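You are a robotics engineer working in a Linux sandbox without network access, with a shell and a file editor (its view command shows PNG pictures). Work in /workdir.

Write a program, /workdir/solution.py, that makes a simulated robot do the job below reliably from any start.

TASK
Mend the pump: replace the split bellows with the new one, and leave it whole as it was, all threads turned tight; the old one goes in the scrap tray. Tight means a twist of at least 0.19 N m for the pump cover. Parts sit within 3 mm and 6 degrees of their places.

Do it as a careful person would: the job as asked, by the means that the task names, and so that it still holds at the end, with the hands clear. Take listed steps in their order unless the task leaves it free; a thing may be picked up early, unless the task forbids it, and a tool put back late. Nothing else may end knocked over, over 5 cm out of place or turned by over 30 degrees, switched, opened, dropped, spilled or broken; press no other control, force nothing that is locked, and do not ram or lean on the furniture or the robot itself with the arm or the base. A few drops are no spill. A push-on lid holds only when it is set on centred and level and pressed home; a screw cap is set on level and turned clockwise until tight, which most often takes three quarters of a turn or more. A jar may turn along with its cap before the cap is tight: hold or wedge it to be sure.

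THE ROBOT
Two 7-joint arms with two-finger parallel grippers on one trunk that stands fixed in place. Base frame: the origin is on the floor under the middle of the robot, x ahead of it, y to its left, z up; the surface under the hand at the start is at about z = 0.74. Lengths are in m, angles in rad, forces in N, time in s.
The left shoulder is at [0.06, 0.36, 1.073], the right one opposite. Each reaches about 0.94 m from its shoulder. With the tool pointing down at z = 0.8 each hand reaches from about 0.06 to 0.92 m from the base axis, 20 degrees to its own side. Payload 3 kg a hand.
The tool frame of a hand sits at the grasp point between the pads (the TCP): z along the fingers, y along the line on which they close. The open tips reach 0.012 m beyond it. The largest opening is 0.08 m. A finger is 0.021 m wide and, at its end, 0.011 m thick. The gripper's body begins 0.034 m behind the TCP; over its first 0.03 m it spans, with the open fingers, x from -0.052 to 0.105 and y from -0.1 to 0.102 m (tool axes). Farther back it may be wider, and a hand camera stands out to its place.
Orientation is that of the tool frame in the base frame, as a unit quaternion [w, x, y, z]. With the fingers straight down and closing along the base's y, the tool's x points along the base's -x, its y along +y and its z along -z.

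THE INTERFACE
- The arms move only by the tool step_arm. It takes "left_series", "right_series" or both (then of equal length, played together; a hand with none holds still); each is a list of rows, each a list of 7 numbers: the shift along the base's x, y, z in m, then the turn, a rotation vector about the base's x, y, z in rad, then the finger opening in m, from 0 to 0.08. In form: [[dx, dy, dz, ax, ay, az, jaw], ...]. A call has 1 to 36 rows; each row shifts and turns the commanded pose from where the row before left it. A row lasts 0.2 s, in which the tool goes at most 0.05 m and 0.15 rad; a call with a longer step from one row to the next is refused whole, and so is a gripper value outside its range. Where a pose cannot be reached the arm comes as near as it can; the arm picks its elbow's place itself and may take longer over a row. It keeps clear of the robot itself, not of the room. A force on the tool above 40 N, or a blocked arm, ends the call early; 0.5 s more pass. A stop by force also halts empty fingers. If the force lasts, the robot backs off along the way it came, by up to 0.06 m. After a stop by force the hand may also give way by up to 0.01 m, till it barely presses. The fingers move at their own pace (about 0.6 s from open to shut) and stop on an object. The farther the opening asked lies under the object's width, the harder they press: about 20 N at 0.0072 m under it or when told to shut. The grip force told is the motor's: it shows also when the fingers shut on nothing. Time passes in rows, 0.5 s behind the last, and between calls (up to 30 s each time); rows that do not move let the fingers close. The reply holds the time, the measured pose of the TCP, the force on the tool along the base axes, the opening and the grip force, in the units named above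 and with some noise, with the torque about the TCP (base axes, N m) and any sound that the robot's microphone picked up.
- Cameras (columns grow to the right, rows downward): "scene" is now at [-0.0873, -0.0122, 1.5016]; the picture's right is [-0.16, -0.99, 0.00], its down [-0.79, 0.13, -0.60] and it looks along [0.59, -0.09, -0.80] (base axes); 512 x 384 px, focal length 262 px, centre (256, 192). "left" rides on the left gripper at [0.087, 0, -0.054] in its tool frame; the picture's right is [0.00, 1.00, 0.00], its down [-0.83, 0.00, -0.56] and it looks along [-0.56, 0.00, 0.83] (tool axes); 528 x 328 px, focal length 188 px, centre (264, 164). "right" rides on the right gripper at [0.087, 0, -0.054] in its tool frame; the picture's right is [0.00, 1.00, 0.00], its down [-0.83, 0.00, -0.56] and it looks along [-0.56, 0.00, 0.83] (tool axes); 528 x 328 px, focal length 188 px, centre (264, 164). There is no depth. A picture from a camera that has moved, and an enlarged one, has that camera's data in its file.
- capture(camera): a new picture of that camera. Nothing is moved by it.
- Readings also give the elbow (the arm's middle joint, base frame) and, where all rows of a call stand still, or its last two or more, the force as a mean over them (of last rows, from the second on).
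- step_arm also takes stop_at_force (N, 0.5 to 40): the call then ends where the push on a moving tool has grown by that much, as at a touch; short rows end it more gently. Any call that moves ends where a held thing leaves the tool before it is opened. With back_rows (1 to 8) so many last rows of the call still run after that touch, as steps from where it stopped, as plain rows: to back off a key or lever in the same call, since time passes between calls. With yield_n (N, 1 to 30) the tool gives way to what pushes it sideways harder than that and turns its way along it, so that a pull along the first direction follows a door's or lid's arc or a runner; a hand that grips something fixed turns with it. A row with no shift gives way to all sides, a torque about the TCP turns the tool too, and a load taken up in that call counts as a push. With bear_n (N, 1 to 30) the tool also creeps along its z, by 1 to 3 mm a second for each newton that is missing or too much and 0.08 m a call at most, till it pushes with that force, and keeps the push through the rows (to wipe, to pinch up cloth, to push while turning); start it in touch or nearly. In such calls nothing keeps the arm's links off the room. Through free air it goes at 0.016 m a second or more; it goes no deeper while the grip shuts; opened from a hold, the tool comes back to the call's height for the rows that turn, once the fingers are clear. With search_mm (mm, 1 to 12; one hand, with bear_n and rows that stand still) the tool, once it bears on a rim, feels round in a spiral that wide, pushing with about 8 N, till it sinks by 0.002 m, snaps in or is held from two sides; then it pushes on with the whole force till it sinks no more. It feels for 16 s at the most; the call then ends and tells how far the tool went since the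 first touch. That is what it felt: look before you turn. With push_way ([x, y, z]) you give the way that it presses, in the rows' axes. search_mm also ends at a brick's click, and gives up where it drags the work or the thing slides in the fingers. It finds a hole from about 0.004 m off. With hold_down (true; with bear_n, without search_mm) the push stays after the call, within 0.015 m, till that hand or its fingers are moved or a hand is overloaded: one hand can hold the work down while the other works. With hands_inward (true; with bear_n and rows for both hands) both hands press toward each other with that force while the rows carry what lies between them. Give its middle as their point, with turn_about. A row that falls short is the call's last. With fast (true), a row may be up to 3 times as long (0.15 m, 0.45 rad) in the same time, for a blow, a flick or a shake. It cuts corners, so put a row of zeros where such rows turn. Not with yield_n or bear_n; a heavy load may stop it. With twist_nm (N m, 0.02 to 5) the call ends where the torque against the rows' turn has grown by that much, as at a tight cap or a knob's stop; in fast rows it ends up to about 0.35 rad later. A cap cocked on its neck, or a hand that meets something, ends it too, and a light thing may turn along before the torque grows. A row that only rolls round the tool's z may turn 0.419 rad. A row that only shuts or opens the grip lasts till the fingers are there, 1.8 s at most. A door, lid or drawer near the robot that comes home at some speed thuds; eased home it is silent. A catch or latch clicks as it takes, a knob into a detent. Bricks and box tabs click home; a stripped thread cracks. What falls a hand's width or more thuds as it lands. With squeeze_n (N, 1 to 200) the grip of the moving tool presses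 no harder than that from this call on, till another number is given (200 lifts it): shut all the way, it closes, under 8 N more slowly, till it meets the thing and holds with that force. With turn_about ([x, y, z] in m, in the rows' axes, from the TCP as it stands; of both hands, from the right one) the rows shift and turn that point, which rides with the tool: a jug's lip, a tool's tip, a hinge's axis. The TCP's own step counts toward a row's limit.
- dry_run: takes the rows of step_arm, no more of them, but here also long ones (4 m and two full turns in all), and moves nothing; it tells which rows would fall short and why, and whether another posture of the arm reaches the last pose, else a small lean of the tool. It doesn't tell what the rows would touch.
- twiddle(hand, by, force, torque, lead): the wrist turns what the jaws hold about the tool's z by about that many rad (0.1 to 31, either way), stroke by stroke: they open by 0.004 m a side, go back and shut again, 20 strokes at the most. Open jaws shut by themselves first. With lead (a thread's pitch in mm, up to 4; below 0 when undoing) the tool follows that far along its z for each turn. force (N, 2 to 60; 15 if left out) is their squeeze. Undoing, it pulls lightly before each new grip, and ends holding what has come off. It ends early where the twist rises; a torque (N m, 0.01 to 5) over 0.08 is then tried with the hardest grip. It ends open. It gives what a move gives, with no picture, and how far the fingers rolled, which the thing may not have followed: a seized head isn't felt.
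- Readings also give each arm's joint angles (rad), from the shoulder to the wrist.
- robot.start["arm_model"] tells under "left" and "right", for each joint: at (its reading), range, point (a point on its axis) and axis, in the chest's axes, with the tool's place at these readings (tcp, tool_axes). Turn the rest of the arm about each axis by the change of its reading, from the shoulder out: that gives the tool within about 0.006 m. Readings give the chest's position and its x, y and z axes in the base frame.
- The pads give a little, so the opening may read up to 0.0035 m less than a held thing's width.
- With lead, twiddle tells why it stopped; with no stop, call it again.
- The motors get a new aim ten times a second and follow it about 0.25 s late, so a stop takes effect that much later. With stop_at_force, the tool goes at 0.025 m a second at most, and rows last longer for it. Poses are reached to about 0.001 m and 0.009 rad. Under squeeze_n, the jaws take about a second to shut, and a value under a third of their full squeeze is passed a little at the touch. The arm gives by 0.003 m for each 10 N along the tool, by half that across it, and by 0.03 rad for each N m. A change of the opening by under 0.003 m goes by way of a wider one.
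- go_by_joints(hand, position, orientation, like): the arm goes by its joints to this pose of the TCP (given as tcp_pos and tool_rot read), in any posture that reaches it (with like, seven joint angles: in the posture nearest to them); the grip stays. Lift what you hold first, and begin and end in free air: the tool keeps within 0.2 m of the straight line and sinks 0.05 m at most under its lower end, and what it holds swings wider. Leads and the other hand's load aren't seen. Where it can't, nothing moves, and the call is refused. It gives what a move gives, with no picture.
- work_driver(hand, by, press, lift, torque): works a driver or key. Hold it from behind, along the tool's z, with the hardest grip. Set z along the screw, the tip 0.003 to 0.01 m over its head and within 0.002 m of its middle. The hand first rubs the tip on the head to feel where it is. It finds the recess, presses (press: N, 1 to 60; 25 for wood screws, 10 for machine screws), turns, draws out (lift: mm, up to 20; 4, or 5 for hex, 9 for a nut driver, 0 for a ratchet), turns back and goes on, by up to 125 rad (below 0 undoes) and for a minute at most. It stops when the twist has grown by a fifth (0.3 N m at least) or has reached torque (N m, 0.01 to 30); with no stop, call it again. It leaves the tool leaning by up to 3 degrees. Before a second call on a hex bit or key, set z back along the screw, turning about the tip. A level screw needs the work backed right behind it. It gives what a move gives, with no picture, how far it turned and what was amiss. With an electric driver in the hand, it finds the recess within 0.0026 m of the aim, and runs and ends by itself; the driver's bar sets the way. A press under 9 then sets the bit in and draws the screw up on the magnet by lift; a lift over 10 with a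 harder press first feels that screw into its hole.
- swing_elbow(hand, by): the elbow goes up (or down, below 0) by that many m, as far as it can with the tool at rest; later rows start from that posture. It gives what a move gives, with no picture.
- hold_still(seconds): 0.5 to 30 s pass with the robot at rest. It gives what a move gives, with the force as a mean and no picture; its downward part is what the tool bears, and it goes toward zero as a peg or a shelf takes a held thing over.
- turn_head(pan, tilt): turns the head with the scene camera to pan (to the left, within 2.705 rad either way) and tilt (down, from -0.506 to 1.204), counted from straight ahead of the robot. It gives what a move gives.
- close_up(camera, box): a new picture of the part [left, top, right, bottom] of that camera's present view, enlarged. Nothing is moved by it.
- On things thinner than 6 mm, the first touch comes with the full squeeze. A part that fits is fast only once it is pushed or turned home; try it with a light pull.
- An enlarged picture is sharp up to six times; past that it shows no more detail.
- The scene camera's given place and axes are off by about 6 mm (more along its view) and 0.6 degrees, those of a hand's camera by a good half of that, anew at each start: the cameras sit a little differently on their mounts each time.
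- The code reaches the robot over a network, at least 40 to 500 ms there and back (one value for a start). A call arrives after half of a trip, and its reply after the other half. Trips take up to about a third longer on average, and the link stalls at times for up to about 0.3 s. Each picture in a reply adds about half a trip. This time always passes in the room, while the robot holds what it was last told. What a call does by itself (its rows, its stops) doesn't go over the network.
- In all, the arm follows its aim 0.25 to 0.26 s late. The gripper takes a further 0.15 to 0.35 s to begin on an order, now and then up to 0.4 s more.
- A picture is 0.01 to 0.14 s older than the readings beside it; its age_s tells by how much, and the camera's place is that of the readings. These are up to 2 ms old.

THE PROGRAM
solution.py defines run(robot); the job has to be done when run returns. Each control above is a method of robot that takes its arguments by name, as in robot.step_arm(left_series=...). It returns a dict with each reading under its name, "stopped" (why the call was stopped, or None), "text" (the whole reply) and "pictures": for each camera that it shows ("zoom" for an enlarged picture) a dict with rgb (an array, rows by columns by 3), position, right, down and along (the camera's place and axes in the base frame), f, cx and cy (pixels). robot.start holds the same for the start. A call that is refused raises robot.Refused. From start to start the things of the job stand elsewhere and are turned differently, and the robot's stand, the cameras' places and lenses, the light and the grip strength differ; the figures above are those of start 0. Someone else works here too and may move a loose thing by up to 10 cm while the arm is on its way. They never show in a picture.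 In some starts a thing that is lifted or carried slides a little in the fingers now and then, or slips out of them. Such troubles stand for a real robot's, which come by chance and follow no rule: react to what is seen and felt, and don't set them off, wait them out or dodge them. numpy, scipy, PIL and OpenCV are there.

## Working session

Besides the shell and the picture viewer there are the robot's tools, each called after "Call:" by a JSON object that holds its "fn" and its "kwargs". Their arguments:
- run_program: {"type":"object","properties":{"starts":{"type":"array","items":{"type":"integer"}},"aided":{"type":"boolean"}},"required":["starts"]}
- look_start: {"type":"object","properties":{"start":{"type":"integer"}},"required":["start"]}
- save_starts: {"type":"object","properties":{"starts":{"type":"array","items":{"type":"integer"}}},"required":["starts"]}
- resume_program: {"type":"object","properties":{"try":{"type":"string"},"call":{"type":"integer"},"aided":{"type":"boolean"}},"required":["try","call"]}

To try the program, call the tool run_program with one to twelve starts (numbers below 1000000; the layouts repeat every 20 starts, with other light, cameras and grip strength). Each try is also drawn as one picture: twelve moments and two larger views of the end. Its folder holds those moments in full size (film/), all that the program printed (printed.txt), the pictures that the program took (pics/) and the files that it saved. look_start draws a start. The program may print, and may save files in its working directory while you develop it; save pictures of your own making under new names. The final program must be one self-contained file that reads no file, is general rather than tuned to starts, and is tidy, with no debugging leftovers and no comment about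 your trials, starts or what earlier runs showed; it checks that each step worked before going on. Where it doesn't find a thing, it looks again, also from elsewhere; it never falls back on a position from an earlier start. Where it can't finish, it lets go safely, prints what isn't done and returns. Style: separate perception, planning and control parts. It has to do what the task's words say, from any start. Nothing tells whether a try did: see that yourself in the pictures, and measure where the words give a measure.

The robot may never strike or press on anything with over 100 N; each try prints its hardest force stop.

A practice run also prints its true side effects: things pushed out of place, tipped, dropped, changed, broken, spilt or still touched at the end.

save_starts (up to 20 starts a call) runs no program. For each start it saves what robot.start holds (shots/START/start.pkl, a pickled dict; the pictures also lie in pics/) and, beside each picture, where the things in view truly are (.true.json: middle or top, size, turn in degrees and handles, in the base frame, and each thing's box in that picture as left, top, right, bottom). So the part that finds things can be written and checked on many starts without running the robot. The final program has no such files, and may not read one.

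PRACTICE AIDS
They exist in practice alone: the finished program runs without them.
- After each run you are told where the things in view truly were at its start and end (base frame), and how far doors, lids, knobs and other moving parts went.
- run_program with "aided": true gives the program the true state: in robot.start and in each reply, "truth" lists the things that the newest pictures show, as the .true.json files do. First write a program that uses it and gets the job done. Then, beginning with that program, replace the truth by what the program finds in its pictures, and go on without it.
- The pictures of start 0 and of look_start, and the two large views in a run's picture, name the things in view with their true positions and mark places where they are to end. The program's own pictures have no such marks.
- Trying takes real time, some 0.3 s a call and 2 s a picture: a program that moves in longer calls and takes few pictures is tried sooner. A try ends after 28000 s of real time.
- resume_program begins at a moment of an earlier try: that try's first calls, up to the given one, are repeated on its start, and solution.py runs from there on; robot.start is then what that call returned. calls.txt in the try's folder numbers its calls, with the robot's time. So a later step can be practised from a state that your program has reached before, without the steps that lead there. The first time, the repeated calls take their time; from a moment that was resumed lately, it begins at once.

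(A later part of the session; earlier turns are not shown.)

```bash
cd /workdir; cat src/c_vision.py
```

```text
# ======================================================================================================================
# Perception: the things' outlines are laid over the pictures and moved until they lie on the pictures' edges
# ======================================================================================================================

Fit = namedtuple('Fit', 'body support')
SEEN = 0.5  # the least share of an outline that has to lie on edges for the thing to count as seen
SIGHT = np.concatenate([np.arange(0.5, 6, 0.5), np.arange(6, 160, 1.5)])[:, None] * MM
FREE = (X, Y, UP), (X, Y, UP), (8, 6, 4, 3, 2, 2)  # the shifts, turns and reaches of a fit without bounds
CAMERA_PLACE = np.array([0.0866, 0.0, -0.0538])  # of a hand's camera in the tool frame
MOUNT_DOUBT = np.array([0.004] * 3 + [0.007] * 3)


class View:
    """One picture with its camera. The mount is the camera's error: a shift and a turn in its own axes."""

    def __init__(self, picture, offset, mount):
        self.rgb, self.f = picture['rgb'], picture['f']
        self.centre = np.array([picture['cx'], picture['cy']]) - 0.5
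        self.size = np.array(self.rgb.shape[1::-1])
        axes = np.column_stack([picture['right'], picture['down'], picture['along']])
        self.told_place, self.told_axes = picture['position'] - offset, Rotation.from_matrix(axes).as_matrix()
        self.fields, self.foreground = {}, []
        self.remount(mount)

    def remount(self, mount):
        self.mount = mount
        self.eye, self.axes = self.told_place + self.told_axes @ mount[:3], self.told_axes @ rotation(mount[3:])

    def project(self, points):
        local = (points - self.eye) @ self.axes
        return self.centre + self.f * local[..., :2] / np.maximum(local[..., 2:], MM)

    def pixel_size(self, point):
        return max((point - self.eye) @ self.axes[:, 2], 0.02) / self.f

    def frames(self, points):
        """Which points are within the picture."""
        pixels = self.project(points)
        return np.all((pixels >= 3) & (pixels <= self.size - 4), axis=-1)

    def shows(self, points, others):
        """Which points are within the picture and not behind one of the bodies."""
        seen = self.frames(points)
        sight = points[:, None] + unit(self.eye - points)[:, None] * SIGHT
        for body in (*others, *self.foreground):
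            aside = np.linalg.norm(np.cross(body.foot - self.eye, unit(points - self.eye)), axis=-1)
            near = seen & (aside < np.hypot(body.shape.radius, body.shape.height))
            seen[near] = ~body.contains(sight[near]).any(axis=1)
        return seen

    def edges_at(self, pixels, body, blur):
        """At rows of pixels: the edge's direction with its angle doubled, its energy, and that with the grain added."""
        ridges = body.shape.gleam > 0
        blur = round(max(blur, body.shape.gleam / self.pixel_size(body.middle)) * 4) / 4
        if (ridges, blur) not in self.fields:
            image = cv2.GaussianBlur(np.sqrt(self.rgb.astype(np.float32) + 6), (0, 0), blur)
            cosine, sine, energy = (ridge_tensor if ridges else edge_tensor)(image, np.hypot(blur, 0.8))
            grain = 0.1 if ridges else np.clip(4 * np.percentile(energy[::4, ::4], 30), 0.01, 0.1)
            self.fields[ridges, blur] = np.dstack([cosine, sine, energy, energy + grain]).astype(np.float32)
        return cv2.remap(self.fields[ridges, blur], pixels.astype(np.float32), None, cv2.INTER_LINEAR)


def edge_tensor(image, width):
    gx, gy = (cv2.Scharr(image, cv2.CV_32F, *way, scale=width / 13) for way in ((1, 0), (0, 1)))
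    return (gx * gx - gy * gy).mean(2), (2 * gx * gy).mean(2), (gx * gx + gy * gy).mean(2)


def ridge_tensor(image, width):
    xx, xy, yy = (cv2.Sobel(image.mean(2), cv2.CV_32F, *way, scale=-width ** 2 / 2) for way in ((2, 0), (1, 1), (0, 2)))
    spread = np.hypot(xx - yy, 2 * xy) + 1e-6
    energy = np.maximum((xx + yy + spread) / 2, 0) ** 2
    return energy * (xx - yy) / spread, energy * 2 * xy / spread, energy


def outline(view, body, others, spacing=4):
    """Points on the body's edges that nothing hides, and their normals in the picture; none if too little shows."""
    step = max(spacing * view.pixel_size(body.middle), 0.5 * MM)
    points, tangents = body.shape.edges((view.eye - body.foot) @ body.frame, step)
    points, tangents = body.foot + points @ body.frame.T, tangents @ body.frame.T
    seen = view.shows(points, (body, *others))
    if seen.sum() < max(12, 0.15 * len(seen)) or view.frames(points).mean() < 0.6:
        seen[:] = False
    along = unit(view.project(points + 0.1 * MM * tangents) - view.project(points))
    return points[seen], along[seen][:, ::-1] * [1, -1]


def energy_across(edges, normals):
    """The edges' energy across the normals less their energy along them."""
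    nx, ny = normals[..., 0], normals[..., 1]
    return edges[..., 0] * (nx * nx - ny * ny) + edges[..., 1] * 2 * nx * ny


def nearest_edges(view, body, points, normals, reach):
    """For each point: how many pixels along its normal the nearest clear edge lies, and the trust in that edge."""
    steps = np.arange(-reach - 1, reach + 1.01, 0.5)
    edges = view.edges_at(view.project(points)[:, None] + steps[:, None] * normals[:, None], body, 1)
    across = energy_across(edges, normals[:, None])
    strength = np.sqrt(np.maximum(edges[..., 2] + across, 0) / 2)
    before, here, after = strength[:, :-2], strength[:, 1:-1], strength[:, 2:]
    trust = np.maximum(across / (edges[..., 3] + 1e-6), 0)[:, 1:-1] ** 2 * ((here >= before) & (here > after))
    best = np.argmax(trust * np.sqrt(here) * np.exp(-2 * (steps[1:-1] / reach) ** 2), axis=1)
    before, here, after, trust = (values[np.arange(len(best)), best] for values in (before, here, after, trust))
    peak = np.clip((after - before) / np.maximum(2 * here - before - after, 1e-9), -1, 1)
    return steps[best + 1] + 0.25 * peak, trust


def rated(view, body, others):
    """The body with its support: the share of its visible outline that lies on edges of the picture."""
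    points, normals = outline(view, body, others)
    if not len(points):
        return Fit(body, 0.0)
    offset, trust = nearest_edges(view, body, points, normals, 2)
    return Fit(body, float(np.mean(trust * np.exp(-(offset / 1.8) ** 2))))


def refine(views, body, others, shifts, turns=(), reaches=(5, 4, 3, 2, 2), mount_too=False):
    """Moves the body along the shifts and about the turns until its edges lie on those of the pictures."""
    moves = np.array([[*way * 5 * MM, 0, 0, 0] for way in shifts] + [[0, 0, 0, *way * 0.1] for way in turns])
    remounts = np.diag(MOUNT_DOUBT)[:6 * mount_too]
    small = 0.01
    for reach in reaches:
        mount, slopes, matches = views[0].mount, [], []
        for view in views:
            points, normals = outline(view, body, others)
            if not len(points):
                continue
            changed = [view.project(points + move[:3] + np.cross(move[3:], points - body.middle))
                       for move in moves * small]
            for change in remounts * small:
                view.remount(mount + change)
                changed.append(view.project(points))
                view.remount(mount)
            slopes.append(((np.array(changed) - view.project(points)) * normals).sum(axis=2).T / small)
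            matches.append(nearest_edges(view, body, points, normals, reach))
        if not slopes:
            break
        slope, (offset, trust) = np.vstack(slopes), np.hstack(matches)
        prior = np.concatenate([np.zeros(len(moves)), -(mount / MOUNT_DOUBT)[:len(remounts)]])
        step = np.zeros(len(prior))
        for _ in range(6):
            weighted = 0.1 * slope.T * trust / (1 + ((offset - slope @ step) / (0.3 * reach)) ** 2)
            step = np.linalg.solve(weighted @ slope + np.eye(len(step)), weighted @ offset + prior)
        body = body.moved(*np.split(step[:len(moves)] @ moves, 2))
        for view in views:
            view.remount(mount + step[len(moves):] @ remounts)
    return body


def likeness(view, body, points, normals, shifts, blur):
    """For each shift of the points: how well they lie on edges that run across their normals, from -1 to 1."""
    local, moves = np.float32((points - view.eye) @ view.axes), np.float32(shifts @ view.axes)
    scores = []
    for batch in np.array_split(moves, len(moves) // 2000 + 1):
        x, y, z = (local[:, i] + batch[:, i, None] for i in range(3))
        scale = np.float32(view.f) / np.maximum(z, MM)
        edges = view.edges_at(cv2.merge([x * scale + float(view.centre[0]), y * scale + float(view.centre[1])]), body, blur)
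        scores.append((energy_across(edges, np.float32(normals)) / (edges[..., 3] + 1e-6)).mean(axis=1))
    return np.concatenate(scores)


def scan(view, poses, half, others, ways=(X, Y), count=4, coarseness=2.0, each=8):
    """The likeliest few places of a body that lies within half a width of one of the poses, along two ways."""
    found = []
    for body in poses:
        points, normals = outline(view, body, others, 3 * coarseness)
        if not len(points):
            continue
        steps = span(half, coarseness * view.pixel_size(body.middle))
        shifts, blur, few = grid(steps, steps) @ np.array(ways), 0.75 * coarseness, slice(0, None, len(points) // 20 + 1)
        rough = likeness(view, body, points[few], normals[few], shifts, blur)
        likely, scores = np.argsort(-rough)[:300 + len(shifts) // 25], np.full(len(shifts), -1, np.float32)
        scores[likely] = likeness(view, body, points, normals, shifts[likely], blur)
        peaks = likely[(scores >= cv2.dilate(scores.reshape(len(steps), -1), np.ones((5, 5))).ravel())[likely]]
        found += [(scores[i], body, shifts[i]) for i in peaks[np.argsort(-scores[peaks])[:each]]]
    return [body.moved(shift) for _, body, shift in sorted(found, key=lambda entry: -entry[0])[:count]]


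def best(*fits):
    return max(fits, key=lambda fit: fit.support, default=Fit(None, 0.0))


def best_fit(view, guesses, others, shifts=(X, Y), turns=(UP,)):
    return best(*(rated(view, refine([view], body, others, shifts, turns), others) for body in guesses))


def tiled(poses, half, tile):
    """Copies of the poses, spread so that scans of one tile each cover an area of this half width."""
    steps = span(half - tile, 2 * tile)
    return [body.moved(shift) for shift in grid(steps, steps, [0]) for body in poses]


def measure(view, poses, half, others):
    """The body near one of the poses: at that pose's height and tilt, unless it clearly fits better free."""
    resting = best_fit(view, scan(view, poses, half, others, count=5, coarseness=poses[0].shape.fineness), others)
    if resting.body is None:
        return resting
    free = rated(view, refine([view], resting.body, others, *FREE), others)
    return free if free.support > resting.support + 0.06 else resting


def measure_held(view, expected, tool):
    """The body between the fingers, which may have slid along the pads or swung in them."""
    x, y, z = tool.T
    guesses = [expected] + scan(view, [expected], 2 * MM, [], (x, z), 2, 1.5)
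    fit = best_fit(view, guesses, [], (x, y, z), ())
    if fit.support < SEEN:
        guesses = scan(view, [expected], 15 * MM, [], (x, z), 8, 2)
        guesses += scan(view, [expected.moved(0, y * swing) for swing in span(0.6, 0.15)], 15 * MM, [], (x, z), 6, 3)
        fit = best(fit, best_fit(view, guesses, [], (x, y, z), (y,)))
    if fit.body is None:
        return fit
    swung = best_fit(view, [fit.body], [], (x, y, z), (y,))
    return swung if swung.support > fit.support + 0.04 else fit


def measure_twice(views, guess, others):
    """The body near the guess as two pictures agree on it: as on a flat floor, unless it clearly fits better aslant."""
    (first, second), fineness = views, guess.shape.fineness

    def placed(pose):
        return [body for flat in scan(first, pose.spun(), 0.015, others, count=2, coarseness=fineness, each=1)
                for body in scan(second, [flat], 0.03, others, (unit(flat.middle - first.eye), X), 1, fineness)]

    def agreed(body, *freedom):
        body = refine(views, body, others, *freedom)
        return Fit(body, min(best_fit(view, [body], others).support for view in views))

    level = best(Fit(guess, 0.0), *(agreed(body, (X, Y, UP), (UP, body.axis))
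                                    for tilt in np.unique(guess.shape.rests) for body in placed(guess.tilted(tilt))))
    aslant = best(*(agreed(body, *FREE) for body in [level.body] + placed(guess)))
    return aslant if aslant.support > level.support + 0.05 else level


def colour_of(view, body, others):
    """The shares of red, green and blue in what the picture shows of the body."""
    points = body.filling()
    columns, rows = np.round(view.project(points[view.shows(points, others)])).astype(int).T
    colour = np.median(view.rgb[rows, columns], axis=0) + 5 if len(rows) else np.ones(3)
    return colour / colour.sum()


def overlaps(body, others):
    points = body.filling()
    return np.any([other.contains(points) for other in others], axis=0).mean() > 0.25


def could_be(part, view, body, others):
    """Whether the body has the part's colour and stands clear of the others. The bellows differ only in colour."""
    if overlaps(body, others):
        return False
    colour = colour_of(view, body, others)
    errors = {twin: np.linalg.norm(colour - twin.colour) for twin in (OLD_BELLOWS, *STACK) if twin.shape is part.shape}
    return errors[part] < 0.13 and errors[part] == min(errors.values())


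def tumbled(shape, place, tilts):
    """The shape at these tilts toward all sides, with its middle over the place and its lowest point at its height."""
    poses = []
    for tilt in tilts:
        for bearing in np.linspace(0, 2 * np.pi, 1 + int(28 * np.sin(tilt)), endpoint=False):
            body = Body(shape, place, rotation(UP * bearing) @ rotation(Y * tilt))
            poses.append(body.moved(place - body.middle).resting(place[2]))
    return poses + poses[0].spun()[2::2]


def sightings(part, view, poses, half, others):
    """What looks like the part within half a width of the poses, likeliest first."""
    coarseness = 1.5 if part is SPRING else np.clip(part.shape.radius / view.pixel_size(poses[0].middle) / 12, 2, 5)
    guesses = (body for body in scan(view, poses, half, [], count=80, coarseness=coarseness, each=3)
               if could_be(part, view, body, others))
    fits = [rated(view, refine([view], body, others, *FREE), others) for body, _ in zip(guesses, range(10))]
    return [fit.body for fit in sorted(fits, key=lambda fit: -fit.support) if fit.support >= SEEN - 0.05]


def looks_empty(view, body, others):
    """Whether the bench shows no strong edges where the body is to stand, as far as the others leave it in view."""
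    cell, radius = 1 * MM, body.shape.radius + 8 * MM
    steps = span(radius + 10 * MM, cell)
    points = body.foot + grid(steps, steps, [0])
    seen = view.shows(points, others).reshape(len(steps), -1).astype(np.uint8)
    seen = (cv2.erode(seen, np.ones((21, 21))) > 0) & (flat_distance(points, body.foot) < radius).reshape(seen.shape)
    energy = view.edges_at(view.project(points).reshape(*seen.shape, 2), Body(HOUSING, body.foot), 1.5)[..., 2]
    return np.sum(seen & (energy > 0.8)) * cell ** 2 < 15 * MM ** 2


def calibrate(views, body, others):
    """Fits the mount of one camera and the place of a body to pictures of it from several sides."""
    marks = []
    for view in views:
        guesses = scan(view, [body], 14 * MM, others, count=1, coarseness=2.5)
        marks.append(view.project((guesses or [body])[0].top))

    def misfit(unknowns):
        for view in views:
            view.remount(unknowns[:6])
        errors = [(view.project(body.top + unknowns[6:]) - mark) / 3 for view, mark in zip(views, marks)]
        return np.concatenate([*errors, unknowns[:6] / MOUNT_DOUBT, unknowns[6:] / 0.01])

    unknowns = least_squares(misfit, np.zeros(9), x_scale=0.003, loss='soft_l1').x
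    misfit(unknowns)
    body = refine(views, body.moved(unknowns[6:]), others, (X, Y, UP), (), (10, 8, 6, 4, 3, 2, 2), mount_too=True)
    return Fit(body, min(rated(view, body, others).support for view in views))


class Camera:
    """A camera, with what is known of its errors: an offset in the base frame, and its mount."""

    def __init__(self, robot, name):
        self.robot, self.name = robot, name
        self.offset, self.mount = np.zeros(3), np.zeros(6)
        self.whole = View(robot.start['pictures'][name], self.offset, self.mount)

    def capture(self):
        self.whole = View(self.robot.capture(camera=self.name)['pictures'][self.name], self.offset, self.mount)
        return self.whole

    def close_up(self, point, radius):
        """An enlarged picture of what lies within the radius of the point."""
        whole = self.whole
        half = np.minimum(max(radius / whole.pixel_size(point), 20), whole.size / 2)
        middle = np.clip(whole.project(point), half, whole.size - half)
        box = [int(round(edge)) for edge in (*(middle - half), *(middle + half))]
        return View(self.robot.close_up(camera=self.name, box=box)['pictures']['zoom'], self.offset, self.mount)


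class HandCamera(Camera):
    """A camera that rides on an arm. The pose that comes with its picture is also the newest reading of the arm."""

    def __init__(self, robot, arm):
        super().__init__(robot, arm.side)
        self.arm, self.calibrated = arm, False
        self.offset = self.whole.told_place - arm.position - arm.frame @ CAMERA_PLACE
        self.axes_on_tool = arm.frame.T @ self.whole.told_axes

    def close_up(self, point, radius):
        arm = self.arm
        self.whole.told_place = arm.position + arm.frame @ CAMERA_PLACE
        self.whole.told_axes = arm.frame @ self.axes_on_tool
        self.whole.remount(self.mount)
        view = super().close_up(point, radius)
        arm.frame = view.told_axes @ self.axes_on_tool.T
        arm.position = view.told_place - arm.frame @ CAMERA_PLACE
        view.foreground.append(Body(Fingers(arm.opening), arm.position, arm.frame))
        return view

    def learn(self, views, body, others):
        """Learns its mount from pictures of the body; returns the body at its true place."""
        fit = calibrate(views, body, others)
        if fit.support >= SEEN:
            self.mount, self.calibrated = views[0].mount, True
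        return fit.body
```

```bash
cd /workdir; cat src/d_planning.py src/e_control.py
```

```text
# ======================================================================================================================
# Planning
# ======================================================================================================================

REACH = 0.77  # from the shoulder, with the fingers down
LEAN = 0.93  # the most that the fingers lean from the vertical
ROOM = 6 * MM  # wanted between the hand and other things
SPINS = [rotation(UP * angle) for angle in np.arange(24) * np.pi / 12]
TILE = 0.065  # half the width of what one picture of a search covers

# Where each part is best laid, from the middle of the mat: the flat ones on the side away from the pump.
PARKING = {COVER: (0.07, -0.055), PLATE: (-0.07, -0.07), BUTTON: (0.085, 0.055), VALVE: (0.0, 0.035),
           SPRING: (-0.075, 0.035), OLD_BELLOWS: (0.0, 0.08)}

Load = namedtuple('Load', 'part hold grip')  # a part in the hand, where the pads take it, its pose in the tool frame
Plan = namedtuple('Plan', 'position frame load')


class Bench:
    """What is known of the things on the bench."""

    def __init__(self, pump, mat, tray, new_bellows):
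        self.housing, self.mat, self.tray = Body(HOUSING, pump.foot), mat, tray
        self.fixtures = [body.moved(pump.foot) for body in FIXTURES]
        self.height = pump.foot[2] - STAND.height
        self.parts = {part: self.seat(part) for part in (OLD_BELLOWS, *STACK)}
        self.parts[COVER], self.parts[NEW_BELLOWS] = self.seat(COVER).moved(-THREAD * UP), new_bellows
        self.left_end = max(tray.foot[1], new_bellows.foot[1])  # so far the bench is known to go
        self.homes = {part: mat.foot + mat.frame @ [*place, 0] for part, place in PARKING.items()}
        self.homes[NEW_BELLOWS] = new_bellows.foot

    def seat(self, part):
        return Body(part.shape, self.housing.at(part.seat))

    def bodies(self, *but):
        """All things but the given parts and bodies."""
        parts = [body for part, body in self.parts.items() if part not in but]
        return [body for body in (self.housing, self.tray, *self.fixtures, *parts) if body not in but]

    def in_pump(self, body):
        return flat_distance(body.middle, self.housing.foot) < HOUSING.radius

    def in_tray(self, body):
        local = body.relative(self.tray.foot, self.tray.frame)
        return np.all(np.abs(local.filling()[:, :2]) < TRAY.outer) and local.lowest < TRAY.floor + 4 * MM

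    def is_parked(self, part):
        body = self.parts[part]
        return (body.tilt < 0.1 and flat_distance(body.middle, self.housing.foot) > 0.11
                and flat_distance(body.middle, self.tray.foot) > 0.09 and body.lowest < self.height + 6 * MM)

    def is_seated(self, part):
        body, seat = self.parts[part], self.seat(part)
        play, tilt = (1.5 * MM, 0.02) if part.shape in (BELLOWS, COVER.shape) else (2.5 * MM, 0.06)
        return (flat_distance(body.middle, seat.middle) < play and abs(body.middle[2] - seat.middle[2]) < 2 * MM
                and body.tilt < tilt)

    def highest(self):
        return max(body.highest for body in self.bodies())

    def travel_height(self):
        """For the TCP of an empty hand."""
        return max(self.height + 0.125, self.highest() + 0.03)

    def carry_height(self, load, first, last):
        """For the TCP, so that hand and load clear everything while the tool turns from one frame to the other."""
        turn = rotation_vector(last @ first.T)
        frames = [rotation(turn * share) @ first for share in np.linspace(0, 1, 5)]
        lowest = min(min(load.grip.carried(0, frame).lowest, (hand_points(load.hold.opening) @ frame[2]).min())
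                     for frame in frames)
        return self.highest() + 14 * MM - lowest

    def clearance(self, plan):
        """The least distance between the open hand and the other things, at the pose and backed off from it.

        It is nil where something else stands between the fingers.
        """
        hold = plan.load.hold
        points = hand_points(hold.opening)
        points = plan.position + np.vstack([points, points - standoff(plan.load) * UP]) @ plan.frame.T
        if points[:, 2].min() < self.height + MM:
            return 0.0
        tips = grid(span(0.0105, 0.011), np.arange(hold.width, hold.opening, 4 * MM) / 2, [0.012])
        closing, gaps = plan.position + np.vstack([tips, tips * [1, -1, 1]]) @ plan.frame.T, [ROOM]
        for body in self.bodies(plan.load.part):
            if body.contains(closing).any():
                return 0.0
            near = np.linalg.norm(points - body.middle, axis=1) < body.shape.radius + body.shape.height + ROOM
            gaps.extend(body.distance(points[near]))
        return min(gaps)

    def free_places(self, part, arms, roomy):
        """Places for the part that all these arms reach, best first: near its home, and if asked far from all things."""
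        steps = span(0.4, 0.01)
        points = at_height(self.housing.foot, self.height) + grid(steps, steps, [0])
        radius = max(part.shape.radius, 0.03)
        inset = MAT.inner - np.abs((points - self.mat.foot) @ self.mat.frame)[:, :2] - radius - 0.015
        between = (points[:, 1] > self.mat.foot[1]) & (points[:, 1] < self.left_end)
        usable = (inset[:, 0] > 0) & ((inset[:, 1] > 0) | between)
        usable |= flat_distance(points, self.homes[NEW_BELLOWS]) < 0.025
        for arm in arms:
            usable &= flat_distance(points, arm.shoulder) < REACH
        points = points[usable]
        gap = np.min([body.distance(points + 2 * MM * UP) for body in self.bodies(part)], axis=0) - radius
        cost = (flat_distance(points, self.homes[part]) + 3 * np.maximum(0.03 + 0.1 * roomy - gap, 0)
                + 3 * np.maximum(0.18 + 0.07 * roomy - flat_distance(points, self.housing.foot), 0))
        places = []
        for index in np.argsort(cost):
            if gap[index] > 0.012 and all(flat_distance(points[index], place) > 0.04 for place in places):
                places.append(points[index])
        return places

    def search_areas(self, part):
        """Where to look for a lost part, nearest first, each place with the heights and tilts that it may have there."""
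        centre, lost = at_height(self.housing.foot, self.height), self.parts[part].middle
        tilts, rests = span(np.pi / 2, 0.22) + np.pi / 2, np.unique(part.shape.rests)
        if part is SPRING:
            tilts, rests = tilts[tilts < 1.6], rests[rests < 1.6]
        tiles = centre + grid([-1, 0, 1], np.arange(-4, 4), [0]) * 2 * TILE
        tiles = sorted(tiles, key=lambda tile: flat_distance(tile, lost))
        areas = [(tile, [self.height], rests) for tile in tiles]
        areas.append((centre, self.housing.foot[2] + np.array([0.006, 0.028, 0.048]), tilts))
        areas.sort(key=lambda area: flat_distance(area[0], lost))
        return areas + [(tile, [self.height + 5 * MM], tilts) for tile in tiles]


def finger_points(inner, outer, edges_only=False):
    """Points in the room that the two fingers take as their faces go from one opening to another, in the tool frame."""
    half = np.array([0.0105, (outer - inner) / 4 + 0.0055, 0.023])
    points = grid(*(span(size, 3 * MM) for size in half))
    borders = np.isclose(np.abs(points), half)
    points += [0, inner / 2 + half[1], -0.011]
    points[:, 1] += 0.3 * (0.012 - points[:, 2]) * (points[:, 1] == points[:, 1].max())
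    points = points[borders.sum(axis=1) >= 2 * edges_only]
    return np.vstack([points, points * [1, -1, 1]])


@lru_cache(None)
def hand_points(opening):
    """Points on the fingers, the gripper's body and the camera, in the tool frame."""
    across = span(0.102, 0.015)
    box_and_camera = [(-0.052, -0.044), (-0.052, -0.065), (0.055, -0.05), (0.078, -0.036), (0.096, -0.047),
                      (0.106, -0.062)]
    return np.vstack([finger_points(opening, opening, True), grid(span(0.032, 0.016), across, [-0.034]),
                      grid([-0.032, 0.032], across, [-0.05, -0.07, -0.1]),
                      *(grid([x], span(0.03, 0.015), [z]) for x, z in box_and_camera)])


def standoff(load):
    """How far the hand has to back off until its fingers are clear of the part."""
    return 0.022 - load.grip.lowest


def is_usual(load):
    return load.hold is load.part.holds[0] and load.grip.tilt > np.pi - 0.45


def squared(load, grip):
    """The load with a grip that has been seen, as the pads square and centre it between them."""
    axis = load.grip.axis if load.hold.along else unit(grip.axis * [1, 0, 1])
    grip = grip.moved(0, rotation_vector(turning(grip.axis, axis)))
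    return load._replace(grip=grip.moved(-Y * grip.at(load.hold.contact[2])[1]))


def ways_down(load):
    """Which ways in the tool frame can point up as the load is put on a flat bench, each with its cost.

    It is best if the part stands at once; else if it drops to its foot; else if it comes to rest nearer to that.
    """
    shape, grip = load.part.shape, load.grip
    leans = span(LEAN, 0.07)[:, None]
    ups = np.vstack([grip.axis, *(np.sin(leans) * way - np.cos(leans) * UP for way in (X, Y))])
    tilts = np.arccos(np.clip(ups @ grip.axis, -1, 1))
    clear = (hand_points(load.hold.opening) @ ups.T).min(axis=0) > ups @ grip.foot - depth(shape, tilts) + 1.5 * MM
    rests = shape.settled(tilts + 0.15)
    costs = 3 * rests + 2 * np.abs(tilts - rests) + 0.2 * np.arccos(np.minimum(-ups[:, 2], 1))
    usable = np.flatnonzero(clear & (-ups[:, 2] > np.cos(LEAN) - 1e-6))
    return [(costs[i], ups[i]) for i in usable[np.argsort(costs[usable])]]


@lru_cache(None)
def loads_for(part):
    """The ways to hold the part, each with its cost: the usual ones, and others for a part that has fallen."""
    loads = []
    for lean in (0.0, 0.35, -0.35):
        frame = rotation(Y * lean) @ DOWN
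        grip = Body(part.shape, -frame[:, 2] * (part.grip + 0.01 * abs(lean)), frame)
        loads.append((abs(lean), Load(part, part.holds[0], grip)))
    for hold in part.holds[1:]:
        swept = np.vstack([finger_points(hold.width + 5 * MM, hold.opening), hand_points(hold.opening)])
        for spin, lean, x, z in grid([0, np.pi], np.arange(19) * np.pi / 18, [-7.5, 0, 7.5], [1, 5, 9]):
            frame = rotation(UP * spin) @ rotation(Y * lean) @ hold.axes
            load = Load(part, hold, Body(part.shape, np.array([x, 0, z]) * MM - frame @ hold.contact, frame))
            ways = ways_down(load) if load.grip.distance(swept).min() > 1.2 * MM else []
            if ways:
                righting = ways[0][0] * (0.1 if part is OLD_BELLOWS else 1)
                loads.append((1 + righting + 0.03 * (abs(x) + z), load))
    return loads


def ranked(bench, options, yaw_range):
    """Of plans with their costs, those in which the hand touches nothing, best first."""
    queue = [(cost + 0.1 * abs(heading(plan.frame)) + 0.3 * (1 + plan.frame[2, 2]), False, index, plan)
             for index, (cost, plan) in enumerate(options)
             if yaw_range[0] < heading(plan.frame) < yaw_range[1] and -plan.frame[2, 2] > np.cos(LEAN) - 1e-6]
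    heapq.heapify(queue)
    while queue:
        cost, checked, index, plan = heapq.heappop(queue)
        if checked:
            yield plan
        elif (room := bench.clearance(plan)) > MM:
            heapq.heappush(queue, (cost + 100 * (ROOM - room), True, index, plan))


def pick_options(part, body):
    for end in [body, body.flipped()] if part is SPRING else [body]:
        level = unit(np.cross(UP, end.axis)) if np.sin(end.tilt) > 0.15 else turning(UP, end.axis) @ Y
        axes = np.column_stack([np.cross(level, end.axis), level, end.axis])
        for cost, load in loads_for(part):
            for spin in SPINS:
                frame = axes @ spin @ load.grip.frame.T
                yield cost, Plan(end.foot - frame @ load.grip.foot, frame, load)


def put_options(load, place, upright):
    """A part that cannot be stood up is laid crosswise, as the hand can then lean either way to take it again."""
    for cost, up in [(0.0, load.grip.axis)] if upright else ways_down(load):
        level = turning(DOWN @ up, UP) @ DOWN
        for frame in (spin @ level for spin in SPINS):
            body = load.grip.carried(0, frame)
            lengthwise = abs(body.axis[0]) * (body.shape.settled(body.tilt) > 0)
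            yield cost + 0.5 * lengthwise, Plan(place - at_height(body.foot, body.lowest), frame, load)


# ======================================================================================================================
# Control
# ======================================================================================================================

HEAVY = 1.4  # N; more than any one part weighs, less than the pump


class Arm:
    """One arm with its gripper: its readings, and the pose that it was last told to take."""

    def __init__(self, robot, side):
        self.robot, self.side = robot, side
        model = robot.start['arm_model'][side]
        self.shoulder, self.wrist_range = np.add(robot.start['chest position'], model['point'][0]), model['range'][6]
        self.rest = np.array([0.42, 0.49 * np.sign(self.shoulder[1]), 1.05])
        self.read(robot.start)
        self.aim, self.aim_frame, self.jaw = self.position, self.frame, 0.08
        self.rest_joints, self.misses = None, []

    def read(self, reply):
        self.position = np.array(reply[f'{self.side}_tcp_pos'])
        self.frame = Rotation.from_quat(np.roll(reply[f'{self.side}_tool_rot'], -1)).as_matrix()
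        self.opening, self.joints = reply[f'{self.side}_opening'], reply[f'{self.side}_joint angles']
        self.weight = -reply[f'{self.side}_force'][2]

    def reaches(self, *points):
        return all(flat_distance(point, self.shoulder) < REACH for point in points)

    def yaw_range(self):
        """The turns about the vertical, counted from DOWN, that the wrist allows hereabouts."""
        straight = self.joints[6] + heading(self.frame)
        return max(straight - self.wrist_range[1] + 0.2, -3.05), min(straight - self.wrist_range[0] - 0.2, 3.05)

    def first_yaw(self, stroke):
        """Where a turn of the wrist by this much can begin."""
        lowest, highest = self.yaw_range()
        return float(np.clip(0.0, lowest, highest - stroke))

    def rows(self, shift, turn, step, turn_step):
        count = max(1, int(np.ceil(max(np.linalg.norm(shift) / step, np.linalg.norm(turn) / turn_step))))
        return [[float(value) for value in (*shift / count, *turn / count, self.jaw)]] * count

    def play(self, shift=0 * UP, turn=0 * UP, step=0.04, turn_step=0.13, pause=0, **options):
        """Shifts and turns the tool in even rows; returns why it was stopped, if it was."""
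        rows = self.rows(shift, turn, step, turn_step) + [[0.0] * 6 + [self.jaw]] * pause
        for first in range(0, len(rows), 36):
            reply = self.robot.step_arm(**{f'{self.side}_series': rows[first:first + 36]}, **options)
            self.read(reply)
            if reply['stopped']:
                break
        if reply['stopped'] and "on the row's line" in reply['text']:
            self.aim = self.aim + unit(shift) * ((self.position - self.aim) @ unit(shift))
        elif reply['stopped'] or 'out of reach' in reply['text']:
            self.aim, self.aim_frame = self.position, self.frame
        else:
            self.aim, self.aim_frame = self.aim + shift, rotation(turn) @ self.aim_frame
        return reply['stopped']

    def move(self, position, frame=None, step=0.04):
        """A move through free air."""
        turn = 0 * UP if frame is None else rotation_vector(frame @ self.aim_frame.T)
        if np.linalg.norm(position - self.aim) < 0.2 * MM and np.linalg.norm(turn) < 0.002:
            return
        stopped = self.play(position - self.aim, turn, step, pause=1)
        if stopped:
            raise Trouble(f'the {self.side} arm was stopped: {stopped}')
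        if np.linalg.norm(position - self.position) > 0.012:
            self.misses.append((position, self.frame))
            raise Trouble(f'the {self.side} arm does not reach {np.round(position, 3)}')

    def misses_at(self, position, frame):
        """How often something has gone wrong at about this pose."""
        return sum(flat_distance(position, where) < 0.1 and np.linalg.norm(rotation_vector(frame @ how.T)) < 0.4
                   for where, how in self.misses)

    def can_take(self, position, frame):
        """Whether the arm can come down to this pose, and has some lean to spare there."""
        above = at_height(position, self.aim[2])
        rows = self.rows(above - self.aim, rotation_vector(frame @ self.aim_frame.T), 0.05, 0.2)
        rows += self.rows(position - above, 0 * UP, 0.05, 1) + self.rows(0 * UP, 0.25 * np.cross(frame[:, 2], UP), 1, 1)
        return 'every row is in reach' in self.robot.dry_run(**{f'{self.side}_series': rows[:36]})['text']

    def settle(self, position, tolerance=0.5 * MM):
        """Takes out what the last move has left between the measured position and this one."""
        for _ in range(5):
            error = position - self.position
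            if np.abs(error * [1, 1, 0.5]).max() < tolerance:
                break
            self.move(self.aim + 0.7 * error)

    def rise(self, z, step=0.04):
        if self.aim[2] < z:
            self.move(at_height(self.aim, z), step=step)

    def travel(self, position, frame, height):
        """Goes to a pose; unless it is nearly there, by way of this height at least."""
        if flat_distance(position, self.aim) > 0.02 or np.linalg.norm(rotation_vector(frame @ self.aim_frame.T)) > 0.2:
            self.rise(height)
            self.move(at_height(position, max(position[2], height)), frame)
        self.move(position, frame)

    def back_off(self, distance):
        self.move(self.aim - self.aim_frame[:, 2] * distance, step=0.012)

    def go_home(self):
        """Goes out of the way, into the posture that it had there the first time."""
        self.travel(self.rest, DOWN, BENCH_HEIGHT + 0.2)
        if self.rest_joints is None:
            self.rest_joints = self.joints
        elif np.abs(np.subtract(self.joints, self.rest_joints)).max() > 0.4:
            with suppress(self.robot.Refused):
                self.read(self.robot.go_by_joints(hand=self.side, position=self.rest.tolist(), orientation=[0, 0, 1, 0],
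                                                  like=list(self.rest_joints)))

    def feel(self, shift, force, step):
        """Shifts the tool until it touches something; returns whether it did."""
        stopped = self.play(shift, step=step, stop_at_force=force)
        if stopped and 'left the' in stopped:
            raise Trouble(stopped)
        return bool(stopped)

    def comes_free(self):
        """Tries what it holds with a light pull, and sets it back if more than one part's weight hangs on."""
        stopped = self.play(8 * MM * UP, step=0.004, pause=7)
        if self.weight > HEAVY:
            self.move(self.aim - 8 * MM * UP, step=0.002)
            return False
        return not stopped

    def roll(self, angle):
        stopped = self.play(turn=UP * angle, turn_step=0.4) if abs(angle) > 0.01 else None
        if stopped:
            raise Trouble(f'the {self.side} wrist was stopped: {stopped}')

    def close(self, force):
        self.jaw = 0.0
        self.play(squeeze_n=force)

    def open(self, width):
        self.jaw = width
        self.play()
```

```bash
cd /workdir; cat src/f_job.py
```

```text
# ======================================================================================================================
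# The job
# ======================================================================================================================

STROKE = 3.0  # of the wrist on the cover
TIGHT = 0.3  # N m; the cover needs 0.19
BINDING = 1.0  # N m; the cover is not turned back harder
ATTEMPTS = 8


class Mender:
    def __init__(self, robot):
        self.robot = robot
        self.right, self.left = Arm(robot, 'right'), Arm(robot, 'left')
        self.cameras = {arm: HandCamera(robot, arm) for arm in (self.right, self.left)}
        self.scene = Camera(robot, 'scene')
        self.arm, self.bench = self.right, None
        self.load, self.last_seen = None, None  # what the working arm holds, and where that was last seen

    def steps(self):
        steps = [('find the pump, the mat, the tray and the new bellows', lambda: self.persist(self.survey)),
                 ('unscrew the cover', lambda: self.persist(self.unscrew))]
        steps += [(f'take the {part.name} off', partial(self.take_off, part)) for part in STACK[:0:-1]]
        steps += [('put the split bellows in the scrap tray', self.scrap)]
        steps += [(f'put the {part.name} in', partial(self.put_in, part)) for part in STACK]
        return steps + [('screw the cover tight', lambda: self.persist(self.tighten)),
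                        ('see that the split bellows still lies in the tray', self.scrap)]

    def persist(self, attempt, remedy=None):
        """Repeats an attempt until it tells of success, with the remedy in between."""
        trouble = None
        for count in range(ATTEMPTS):
            try:
                if trouble:
                    self.recover()
                if count and remedy:
                    remedy()
                if attempt():
                    return self.arm.misses.clear()
                trouble = None
            except Trouble as error:
                trouble = error
                print(f'Once more: {trouble}.')
        raise Stuck(trouble or f'{ATTEMPTS} attempts were in vain')

    # ---- Getting to know the bench

    def survey(self):
        for arm in (self.left, self.right):
            arm.go_home()
        pump = self.spot_pump()
        mat, tray, bellows = (self.spot(name, shape, pump) for name, shape in
                              (('mat', MAT), ('scrap tray', TRAY), (NEW_BELLOWS.name, BELLOWS)))
        self.arm.travel(pump.top + 0.13 * UP, DOWN, pump.top[2] + 0.13)
        near = measure(self.cameras[self.arm].close_up(pump.top, 0.11), [pump], 0.04, [])
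        if near.body is None:
            raise Trouble('the hand camera does not see the pump')
        exact = self.calibrate_on(Body(CLOSED_PUMP, at_height(near.body.foot, pump.foot[2])), [])
        self.scene.offset = self.scene.offset + (pump.foot - exact.foot) * [1, 1, 0]
        self.bench = Bench(exact, *(body.moved(exact.foot - pump.foot) for body in (mat, tray, bellows)))
        return True

    def spot_pump(self):
        poses = tiled([Body(CLOSED_PUMP, [0.6, 0, BENCH_HEIGHT + STAND.height])], 0.6, 0.1)
        for pan in (-0.1, -0.6, 0.4):
            self.robot.turn_head(pan=pan, tilt=0.9)
            for guess in scan(self.scene.capture(), poses, 0.1, [], count=5, coarseness=1):
                if measure(self.scene.close_up(guess.top, 0.2), [guess], 0.02, []).support >= SEEN:
                    return guess
        raise Trouble('the pump is not to be seen')

    def spot(self, name, shape, pump):
        """Finds a thing on the bench near the pump with the scene camera."""
        poses = tiled(Body(shape, at_height(pump.foot, BENCH_HEIGHT)).spun(), 0.45, 0.15)
        for aside in (0.0, 0.2, -0.2, 0.35, -0.35):
            centre = pump.foot + aside * Y
            if aside:
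                self.robot.turn_head(pan=float(np.arctan2(centre[1], centre[0])), tilt=0.9)
                self.scene.capture()
            view = self.scene.close_up(centre, 0.3 if aside else 0.36)
            fit = best_fit(view, scan(view, poses, 0.15, [pump], count=3, coarseness=2.2), [pump])
            if fit.body and best_fit(view, [fit.body], [pump], (X, Y, UP)).support >= SEEN:
                return fit.body
        raise Trouble(f'the {name} is not to be seen')

    def calibrate_on(self, body, others):
        """Looks at the body from five poses to learn the errors of the hand's camera; returns its true place."""
        arm, camera = self.arm, self.cameras[self.arm]
        arm.jaw = 0.08
        arm.travel(body.top + 0.13 * UP, DOWN, body.top[2] + 0.08)
        yaw, lean = arm.first_yaw(STROKE), rotation(-0.5 * np.sign(arm.shoulder[1]) * X)
        poses = [(0.13, DOWN), (0.08, lean @ DOWN)]
        poses += [(height, rotation(UP * (yaw + turn)) @ DOWN) for height, turn in ((0.04, 0), (0.07, 1.5), (0.06, 3))]
        views = []
        for height, frame in poses:
            arm.move(body.top - frame[:, 2] * height, frame)
            views.append(camera.close_up(body.top - 0.01 * UP, 0.075))
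        arm.roll(-heading(arm.aim_frame))
        exact = camera.learn(views, body, others)
        if not camera.calibrated:
            raise Trouble(f'the {arm.side} camera could not be calibrated')
        return exact

    # ---- Looking

    def arm_for(self, *places):
        """The arm that reaches all these places, or else the one nearer to the first."""
        for arm in (self.right, self.left):
            if arm.reaches(*places):
                return arm
        return min((self.right, self.left), key=lambda arm: flat_distance(places[0], arm.shoulder))

    def use(self, arm):
        """Changes hands."""
        if arm is not self.arm:
            self.arm.go_home()
            self.arm = arm
        if not self.cameras[arm].calibrated and arm.reaches(self.bench.housing.foot):
            self.calibrate_on(self.bench.housing, list(self.bench.parts.values()))

    def hover(self, body, aside=0.0):
        """Brings the empty hand over the body, or as near as it reaches."""
        arm, height = self.arm, self.bench.travel_height()
        way = (body.middle + aside * Y - arm.shoulder) * [1, 1, 0]
        position = arm.shoulder + unit(way) * np.clip(np.linalg.norm(way), 0.33, REACH)
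        arm.travel(at_height(position, max(body.highest + 0.06, height)), DOWN, height)

    def in_view(self, *but):
        """The things that may hide something from the hand's camera."""
        return self.bench.bodies(*but) + ([self.held()] if self.load else [])

    def close_up(self, body, least=0.038):
        return self.cameras[self.arm].close_up(body.middle, max(body.shape.radius + 0.011, least))

    def find(self, part):
        """Looks for the part where it is thought to be, then all around; returns it as it is now."""
        bench, believed, others = self.bench, self.bench.parts[part], self.in_view(part)
        self.hover(believed)
        view = self.close_up(believed)
        fit = measure(view, believed.spun(), 0.012, others)
        if fit.support < SEEN + 0.1 and bench.in_pump(believed):
            fit = best(fit, measure(view, bench.seat(part).spun(), 0.012, others))
        body = fit.body if fit.support >= SEEN and not overlaps(fit.body, others) else self.search(part)
        bench.parts[part] = body.flipped() if part is SPRING and body.tilt > np.pi / 2 else body
        if bench.in_pump(body):
            self.note_shifts(part)
        return bench.parts[part]

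    def note_shifts(self, part):
        """The housing has play between its pegs, and the bellows in the housing."""
        bench = self.bench
        view, others = self.close_up(bench.housing.moved(0.025 * UP)), self.in_view(bench.housing)
        fit = best_fit(view, scan(view, [bench.housing], 4 * MM, others), others, turns=())
        if fit.support >= SEEN:
            bench.housing = fit.body
        if part is PLATE and bench.in_pump(bench.parts[NEW_BELLOWS]):
            fit = measure(view, [bench.parts[NEW_BELLOWS]], 4 * MM, self.in_view(NEW_BELLOWS))
            if fit.support >= SEEN:
                bench.parts[NEW_BELLOWS] = fit.body

    def search(self, part):
        """Looks all over the bench and into the pump; what looks like the part is checked from two more sides."""
        others = self.in_view(part)
        for place, heights, tilts in self.bench.search_areas(part):
            area = Body(HOUSING, at_height(place, np.mean(heights) - HOUSING.height / 2))
            self.use(self.arm_for(place))
            self.hover(area)
            view = self.close_up(area, TILE + part.shape.radius + 0.01)
            poses = [pose for z in heights for pose in tumbled(part.shape, at_height(place, z), tilts)]
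            for guess in sightings(part, view, poses, TILE, others)[:2]:
                views = []
                for aside in (-0.025, 0.025):
                    self.hover(guess, aside)
                    views.append(self.close_up(guess, part.shape.radius + 0.025))
                fit = measure_twice(views, guess, others)
                if fit.support >= SEEN and could_be(part, views[0], fit.body, others):
                    return fit.body
        raise Stuck(f'the {part.name} is not to be found')

    def find_tray(self):
        bench, hand = self.bench, self.cameras[self.arm]
        for camera, half in ((hand, 0.02), (self.scene, 0.15), (hand, 0.15)):
            view, others = camera.close_up(bench.tray.middle, half + 0.1), self.in_view(bench.tray)
            poses = [bench.tray] if half < 0.05 else tiled(bench.tray.spun(), half, 0.05)
            fit = best_fit(view, scan(view, poses, min(half, 0.05), others, coarseness=3), others)
            if fit.support >= SEEN:
                bench.tray = fit.body
                return
        raise Trouble('the scrap tray is not to be found')

    def sight(self, part, body):
        """The part, which should be right before the fingers as this body."""
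        poses = Body(part.near, body.foot, body.frame).spun()
        fit = measure(self.close_up(body, 0.024), poses, 5 * MM, self.in_view(part))
        if fit.support < SEEN - 0.05:
            raise Trouble(f'the {part.name} is not before the fingers')
        return fit.body

    def check_load(self):
        """Measures how the part lies in the fingers now; returns whether it could be made out."""
        if self.arm.opening < self.load.hold.width / 2:
            raise Trouble(f'the {self.load.part.name} is no longer in the hand')
        fit = measure_held(self.close_up(self.held(), 0.024), self.held(), self.arm.frame)
        if fit.support >= SEEN - 0.05:
            self.note_load(self.load, fit.body)
        return fit.support >= SEEN - 0.05

    def note_load(self, load, body):
        self.load, self.last_seen = squared(load, body.relative(self.arm.position, self.arm.frame)), body

    def held(self):
        return self.load.grip.carried(self.arm.position, self.arm.frame)

    # ---- Handling

    def choose(self, options):
        """The best plan that the arm can follow, if there is one."""
        arm, refused = self.arm, []
        for plan in ranked(self.bench, options, arm.yaw_range()):
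            position, frame, _ = plan
            plain = arm.reaches(position) and np.allclose(frame, DOWN, atol=0.1)
            if arm.misses_at(position, frame) > plain or any(np.allclose(frame, other, atol=0.05) for other in refused):
                continue
            if plain or arm.can_take(position, frame):
                return plan
            refused.append(frame)
        return None

    def pick(self, part):
        """Takes hold of the part, which has just been found, and lifts it."""
        arm, plan = self.arm, self.choose(pick_options(part, self.bench.parts[part]))
        if plan is None:
            arm.misses.clear()
            raise Trouble(f'the {arm.side} hand cannot get at the {part.name}')
        try:
            self.grasp(*plan)
        except Trouble:
            arm.misses.append((plan.position, plan.frame))
            raise
        self.lift(plan.frame)

    def grasp(self, planned, frame, load):
        """Closes the fingers on the part, with a look from above it and another from between the fingers."""
        arm, part = self.arm, load.part
        body, way = load.grip.carried(planned, frame), frame[:, 2] * standoff(load)
        arm.jaw = load.hold.opening
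        arm.travel(planned - way, frame, arm.aim[2])
        seen = self.sight(part, body)
        position = planned + (seen.middle - body.middle) * [1, 1, 0]
        arm.settle(position - way, 1.5 * MM)
        touched = arm.feel(position - arm.position, 6, 0.005 if is_usual(load) else 0.002)
        if touched and np.linalg.norm(position - arm.position) > 3 * MM:
            raise Trouble(f'the fingers touched something on the way to the {part.name}')
        seen = self.sight(part, seen)
        arm.settle(planned + np.maximum(seen.middle - body.middle, [-1, -1, 0]), 0.7 * MM)
        arm.close(part.squeeze)
        self.note_load(load, seen)
        del self.bench.parts[part]
        if abs(arm.opening - load.hold.width) > 3.5 * MM or (part is COVER and not arm.comes_free()):
            self.let_go()
            raise Trouble(f'the {part.name} could not be taken up')

    def lift(self, frame):
        """Raises the load until it clears everything on the bench, also as the tool turns to this frame."""
        for _ in range(3):
            height = self.bench.carry_height(self.load, self.arm.aim_frame, frame)
            if height - self.arm.aim[2] < 3 * MM:
                break
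            self.arm.rise(height, step=0.015)
            self.check_load()

    def carry(self, place):
        """Brings the load over the place; returns whether its pose in the fingers is known."""
        self.lift(DOWN)
        height = self.bench.carry_height(self.load, self.arm.aim_frame, DOWN)
        self.arm.move(at_height(place - DOWN @ self.load.grip.foot, height), DOWN, 0.03)
        return self.check_load()

    def lower(self, place, entry, mouth=None):
        """Lowers the load, by way of the mouth of its guide if it has one; returns how far over the place it stops."""
        arm, plan = self.arm, self.choose(put_options(self.load, place, upright=mouth is not None))
        if plan is None:
            return np.inf
        position, frame, (part, _, grip) = plan
        foot, above = position + frame @ grip.foot, position[2] + entry + 3 * MM
        arm.rise(self.bench.carry_height(self.load, arm.aim_frame, frame) - 3 * MM)
        arm.move(at_height(position, max(arm.aim[2], above)), frame, 0.03)
        touched = arm.aim[2] > above + 2 * MM and arm.feel((above - arm.position[2]) * UP, 3, 0.005)
        for over, start, end in ((foot if mouth is None else mouth, entry + 3 * MM, entry / 2), (foot, entry / 2, -5 * MM)):
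            if not touched:
                arm.settle(at_height(over, foot[2] + start) - arm.frame @ grip.foot)
                touched = arm.feel((end - start) * UP, 3, 0.002)
        if not touched:
            raise Trouble(f'there is nothing under the {part.name} where it should stand')
        return self.held().foot[2] - foot[2]

    def let_go(self):
        load, body = self.load, self.held()
        self.arm.open(load.hold.opening)
        self.bench.parts[load.part], self.load = Body(load.part.shape, body.foot, body.frame).settled(), None
        self.arm.back_off(standoff(load))

    def park(self, arms):
        """Puts the load on a free place that these arms reach: upright, as far as the grip allows."""
        part = self.load.part
        for place in self.bench.free_places(part, arms, roomy=not is_usual(self.load))[:ATTEMPTS]:
            self.carry(place)
            standing = Body(part.shape, place)
            view = self.cameras[self.arm].close_up(place, part.shape.radius + 0.03)
            if looks_empty(view, standing, self.in_view()) and self.lower(place, 8 * MM) < 6 * MM:
                return self.let_go()
        raise Trouble(f'there is no free place for the {part.name}')

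    def recover(self):
        """After trouble: notes a load that has fallen, parks one that is still held, and backs the hand off."""
        arm = self.arm
        arm.play()
        if not self.load:
            arm.back_off(0.035)
        elif arm.opening > self.load.hold.width / 2:
            self.park([arm])
        else:
            part, self.load = self.load.part, None
            self.bench.parts[part] = Body(part.shape, at_height(self.last_seen.middle, self.bench.height))
            arm.open(part.holds[0].opening)
        arm.rise(self.bench.travel_height() if self.bench else BENCH_HEIGHT + 0.2)

    def transfer(self, part, destination, deliver, is_done):
        """One attempt to move a part, unless it is where it belongs; returns whether it is seen to be there."""
        self.use(self.arm_for(self.bench.parts[part].middle, destination))
        body = self.find(part)
        if is_done():
            return True
        if self.arm is not self.arm_for(body.middle, destination):
            return False
        self.pick(part)
        if self.arm.reaches(destination):
            deliver()
        else:
            self.park([self.left, self.right])
        self.find(part)
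        return is_done()

    # ---- The steps

    def take_off(self, part):
        def loosen():
            if self.bench.in_pump(self.find(COVER)):
                self.unscrew()

        self.persist(partial(self.transfer, part, self.bench.homes[part], lambda: self.park([self.arm]),
                             partial(self.bench.is_parked, part)), loosen if part is COVER else None)

    def scrap(self):
        bench = self.bench

        def deliver():
            for _ in range(3):
                place = bench.tray.foot
                self.carry(place)
                self.find_tray()
                if flat_distance(place, bench.tray.foot) < 0.03:
                    break
            if self.lower(bench.tray.at(TRAY.floor), 8 * MM) > 6 * MM:
                raise Trouble('the split bellows did not go down into the tray')
            self.let_go()

        def is_done():
            if flat_distance(bench.parts[OLD_BELLOWS].middle, bench.tray.foot) > 0.15:
                return False
            self.find_tray()
            return bench.in_tray(bench.parts[OLD_BELLOWS])

        self.persist(lambda: self.transfer(OLD_BELLOWS, bench.tray.foot, deliver, is_done))

    def put_in(self, part):
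        bench = self.bench

        def deliver():
            if not is_usual(self.load):
                return self.park([self.arm])
            mouth = (bench.parts[GUIDES[part]] if part in GUIDES else bench.housing).top
            if not self.carry(mouth):
                raise Trouble(f'it is not clear how the {part.name} lies in the fingers')
            if self.lower(bench.seat(part).foot, part.entry, mouth) > part.entry - 4 * MM:
                raise Trouble(f'the {part.name} did not go in')
            self.let_go()

        def start_over():
            """Stands the part on the bench, and sees that the one under it has not been disturbed."""
            self.take_off(part)
            self.put_in(STACK[STACK.index(part) - 1])

        self.persist(partial(self.transfer, part, bench.housing.foot, deliver, partial(bench.is_seated, part)),
                     None if part is NEW_BELLOWS else start_over)

    def stroke(self, turn, **options):
        """Takes the cover by its collar and turns it along its thread; returns the turn made and why it stopped."""
        arm, cover, hold = self.arm, self.bench.parts[COVER], COVER.holds[0]
        arm.move(cover.at(COVER.grip))
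        arm.settle(cover.at(COVER.grip), 0.7 * MM)
        arm.close(40)
        if abs(arm.opening - hold.width) > 3.5 * MM:
            arm.open(hold.opening)
            raise Trouble('the fingers did not close on the collar of the cover')
        before = arm.frame
        stopped = arm.play(UP * PITCH * turn / (2 * np.pi), UP * turn, **options)
        made, loose = rotation_vector(arm.frame @ before.T)[2], self.bench.seat(COVER).foot[2]
        height = np.clip(cover.foot[2] + PITCH * made / (2 * np.pi), loose - THREAD, loose)
        self.bench.parts[COVER] = Body(cover.shape, at_height(cover.foot, height))
        arm.open(hold.opening)
        arm.move(arm.aim + 3 * MM * UP)
        return made, stopped

    def reach_for_cover(self, turn):
        """Brings the open hand over the cover, with the wrist turned so far on from where its range begins."""
        arm, cover = self.arm, self.bench.parts[COVER]
        self.hover(cover)
        arm.jaw = COVER.holds[0].opening
        yaw = arm.first_yaw(STROKE)
        arm.move(cover.top + 0.015 * UP)
        arm.roll(yaw + turn)

    def thread_depth(self):
        """Looks how far the cover is screwed down."""
        self.arm.move(self.arm.aim + 0.02 * UP)
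        self.arm.roll(-heading(self.arm.aim_frame))
        cover = self.find(COVER)
        return self.bench.seat(COVER).foot[2] - cover.foot[2]

    def unscrew(self):
        """Turns the cover back; where it binds, it is turned on a little rather than forced."""
        self.reach_for_cover(0)
        for _ in range(3):
            made, stopped = self.stroke(STROKE, turn_step=0.25, twist_nm=BINDING)
            if stopped:
                self.arm.roll(1 - made)
                self.stroke(-1, turn_step=0.1, twist_nm=TIGHT)
                self.thread_depth()
                return False
            self.arm.roll(-made)
        return self.thread_depth() < 1.5 * MM

    def tighten(self):
        """Screws the cover down until the twist rises, and rises again at once; it must then sit at the thread's end."""
        self.reach_for_cover(STROKE)
        rose = tight = False
        for _ in range(6):
            made, stopped = self.stroke(-STROKE, turn_step=0.1, twist_nm=TIGHT)
            rose, rose_before = 'torque grew' in (stopped or ''), rose
            if tight := rose and rose_before and abs(made) < 0.4:
                break
            self.arm.roll(-made)
        if self.thread_depth() > THREAD - 1.5 * MM and self.bench.parts[COVER].tilt < 0.04:
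            return tight
        self.persist(self.unscrew)
        self.take_off(COVER)
        self.put_in(BUTTON)
        self.put_in(COVER)
        return False

    def withdraw(self):
        """Puts down what is held, as well as may be, and takes the hand away."""
        try:
            self.recover()
        except (Trouble, self.robot.Refused) as trouble:
            print(f'The hand could not be cleared as planned: {trouble}.')
            if self.load:
                self.arm.play(UP * (BENCH_HEIGHT - self.arm.aim[2]), step=0.003, stop_at_force=3)
                self.arm.open(self.load.hold.opening)
        self.arm.play(UP * max(BENCH_HEIGHT + 0.2 - self.arm.aim[2], 0))
        self.arm.play(self.arm.rest - self.arm.aim, rotation_vector(DOWN @ self.arm.aim_frame.T))


def run(robot):
    mender = Mender(robot)
    steps = mender.steps()
    try:
        while steps:
            steps[0][1]()
            steps.pop(0)
        print('The pump is mended.')
    except (Stuck, robot.Refused) as reason:
        print(f'Gave up: {reason}. Not done: {"; ".join(name for name, _ in steps)}.')
    mender.withdraw()
```

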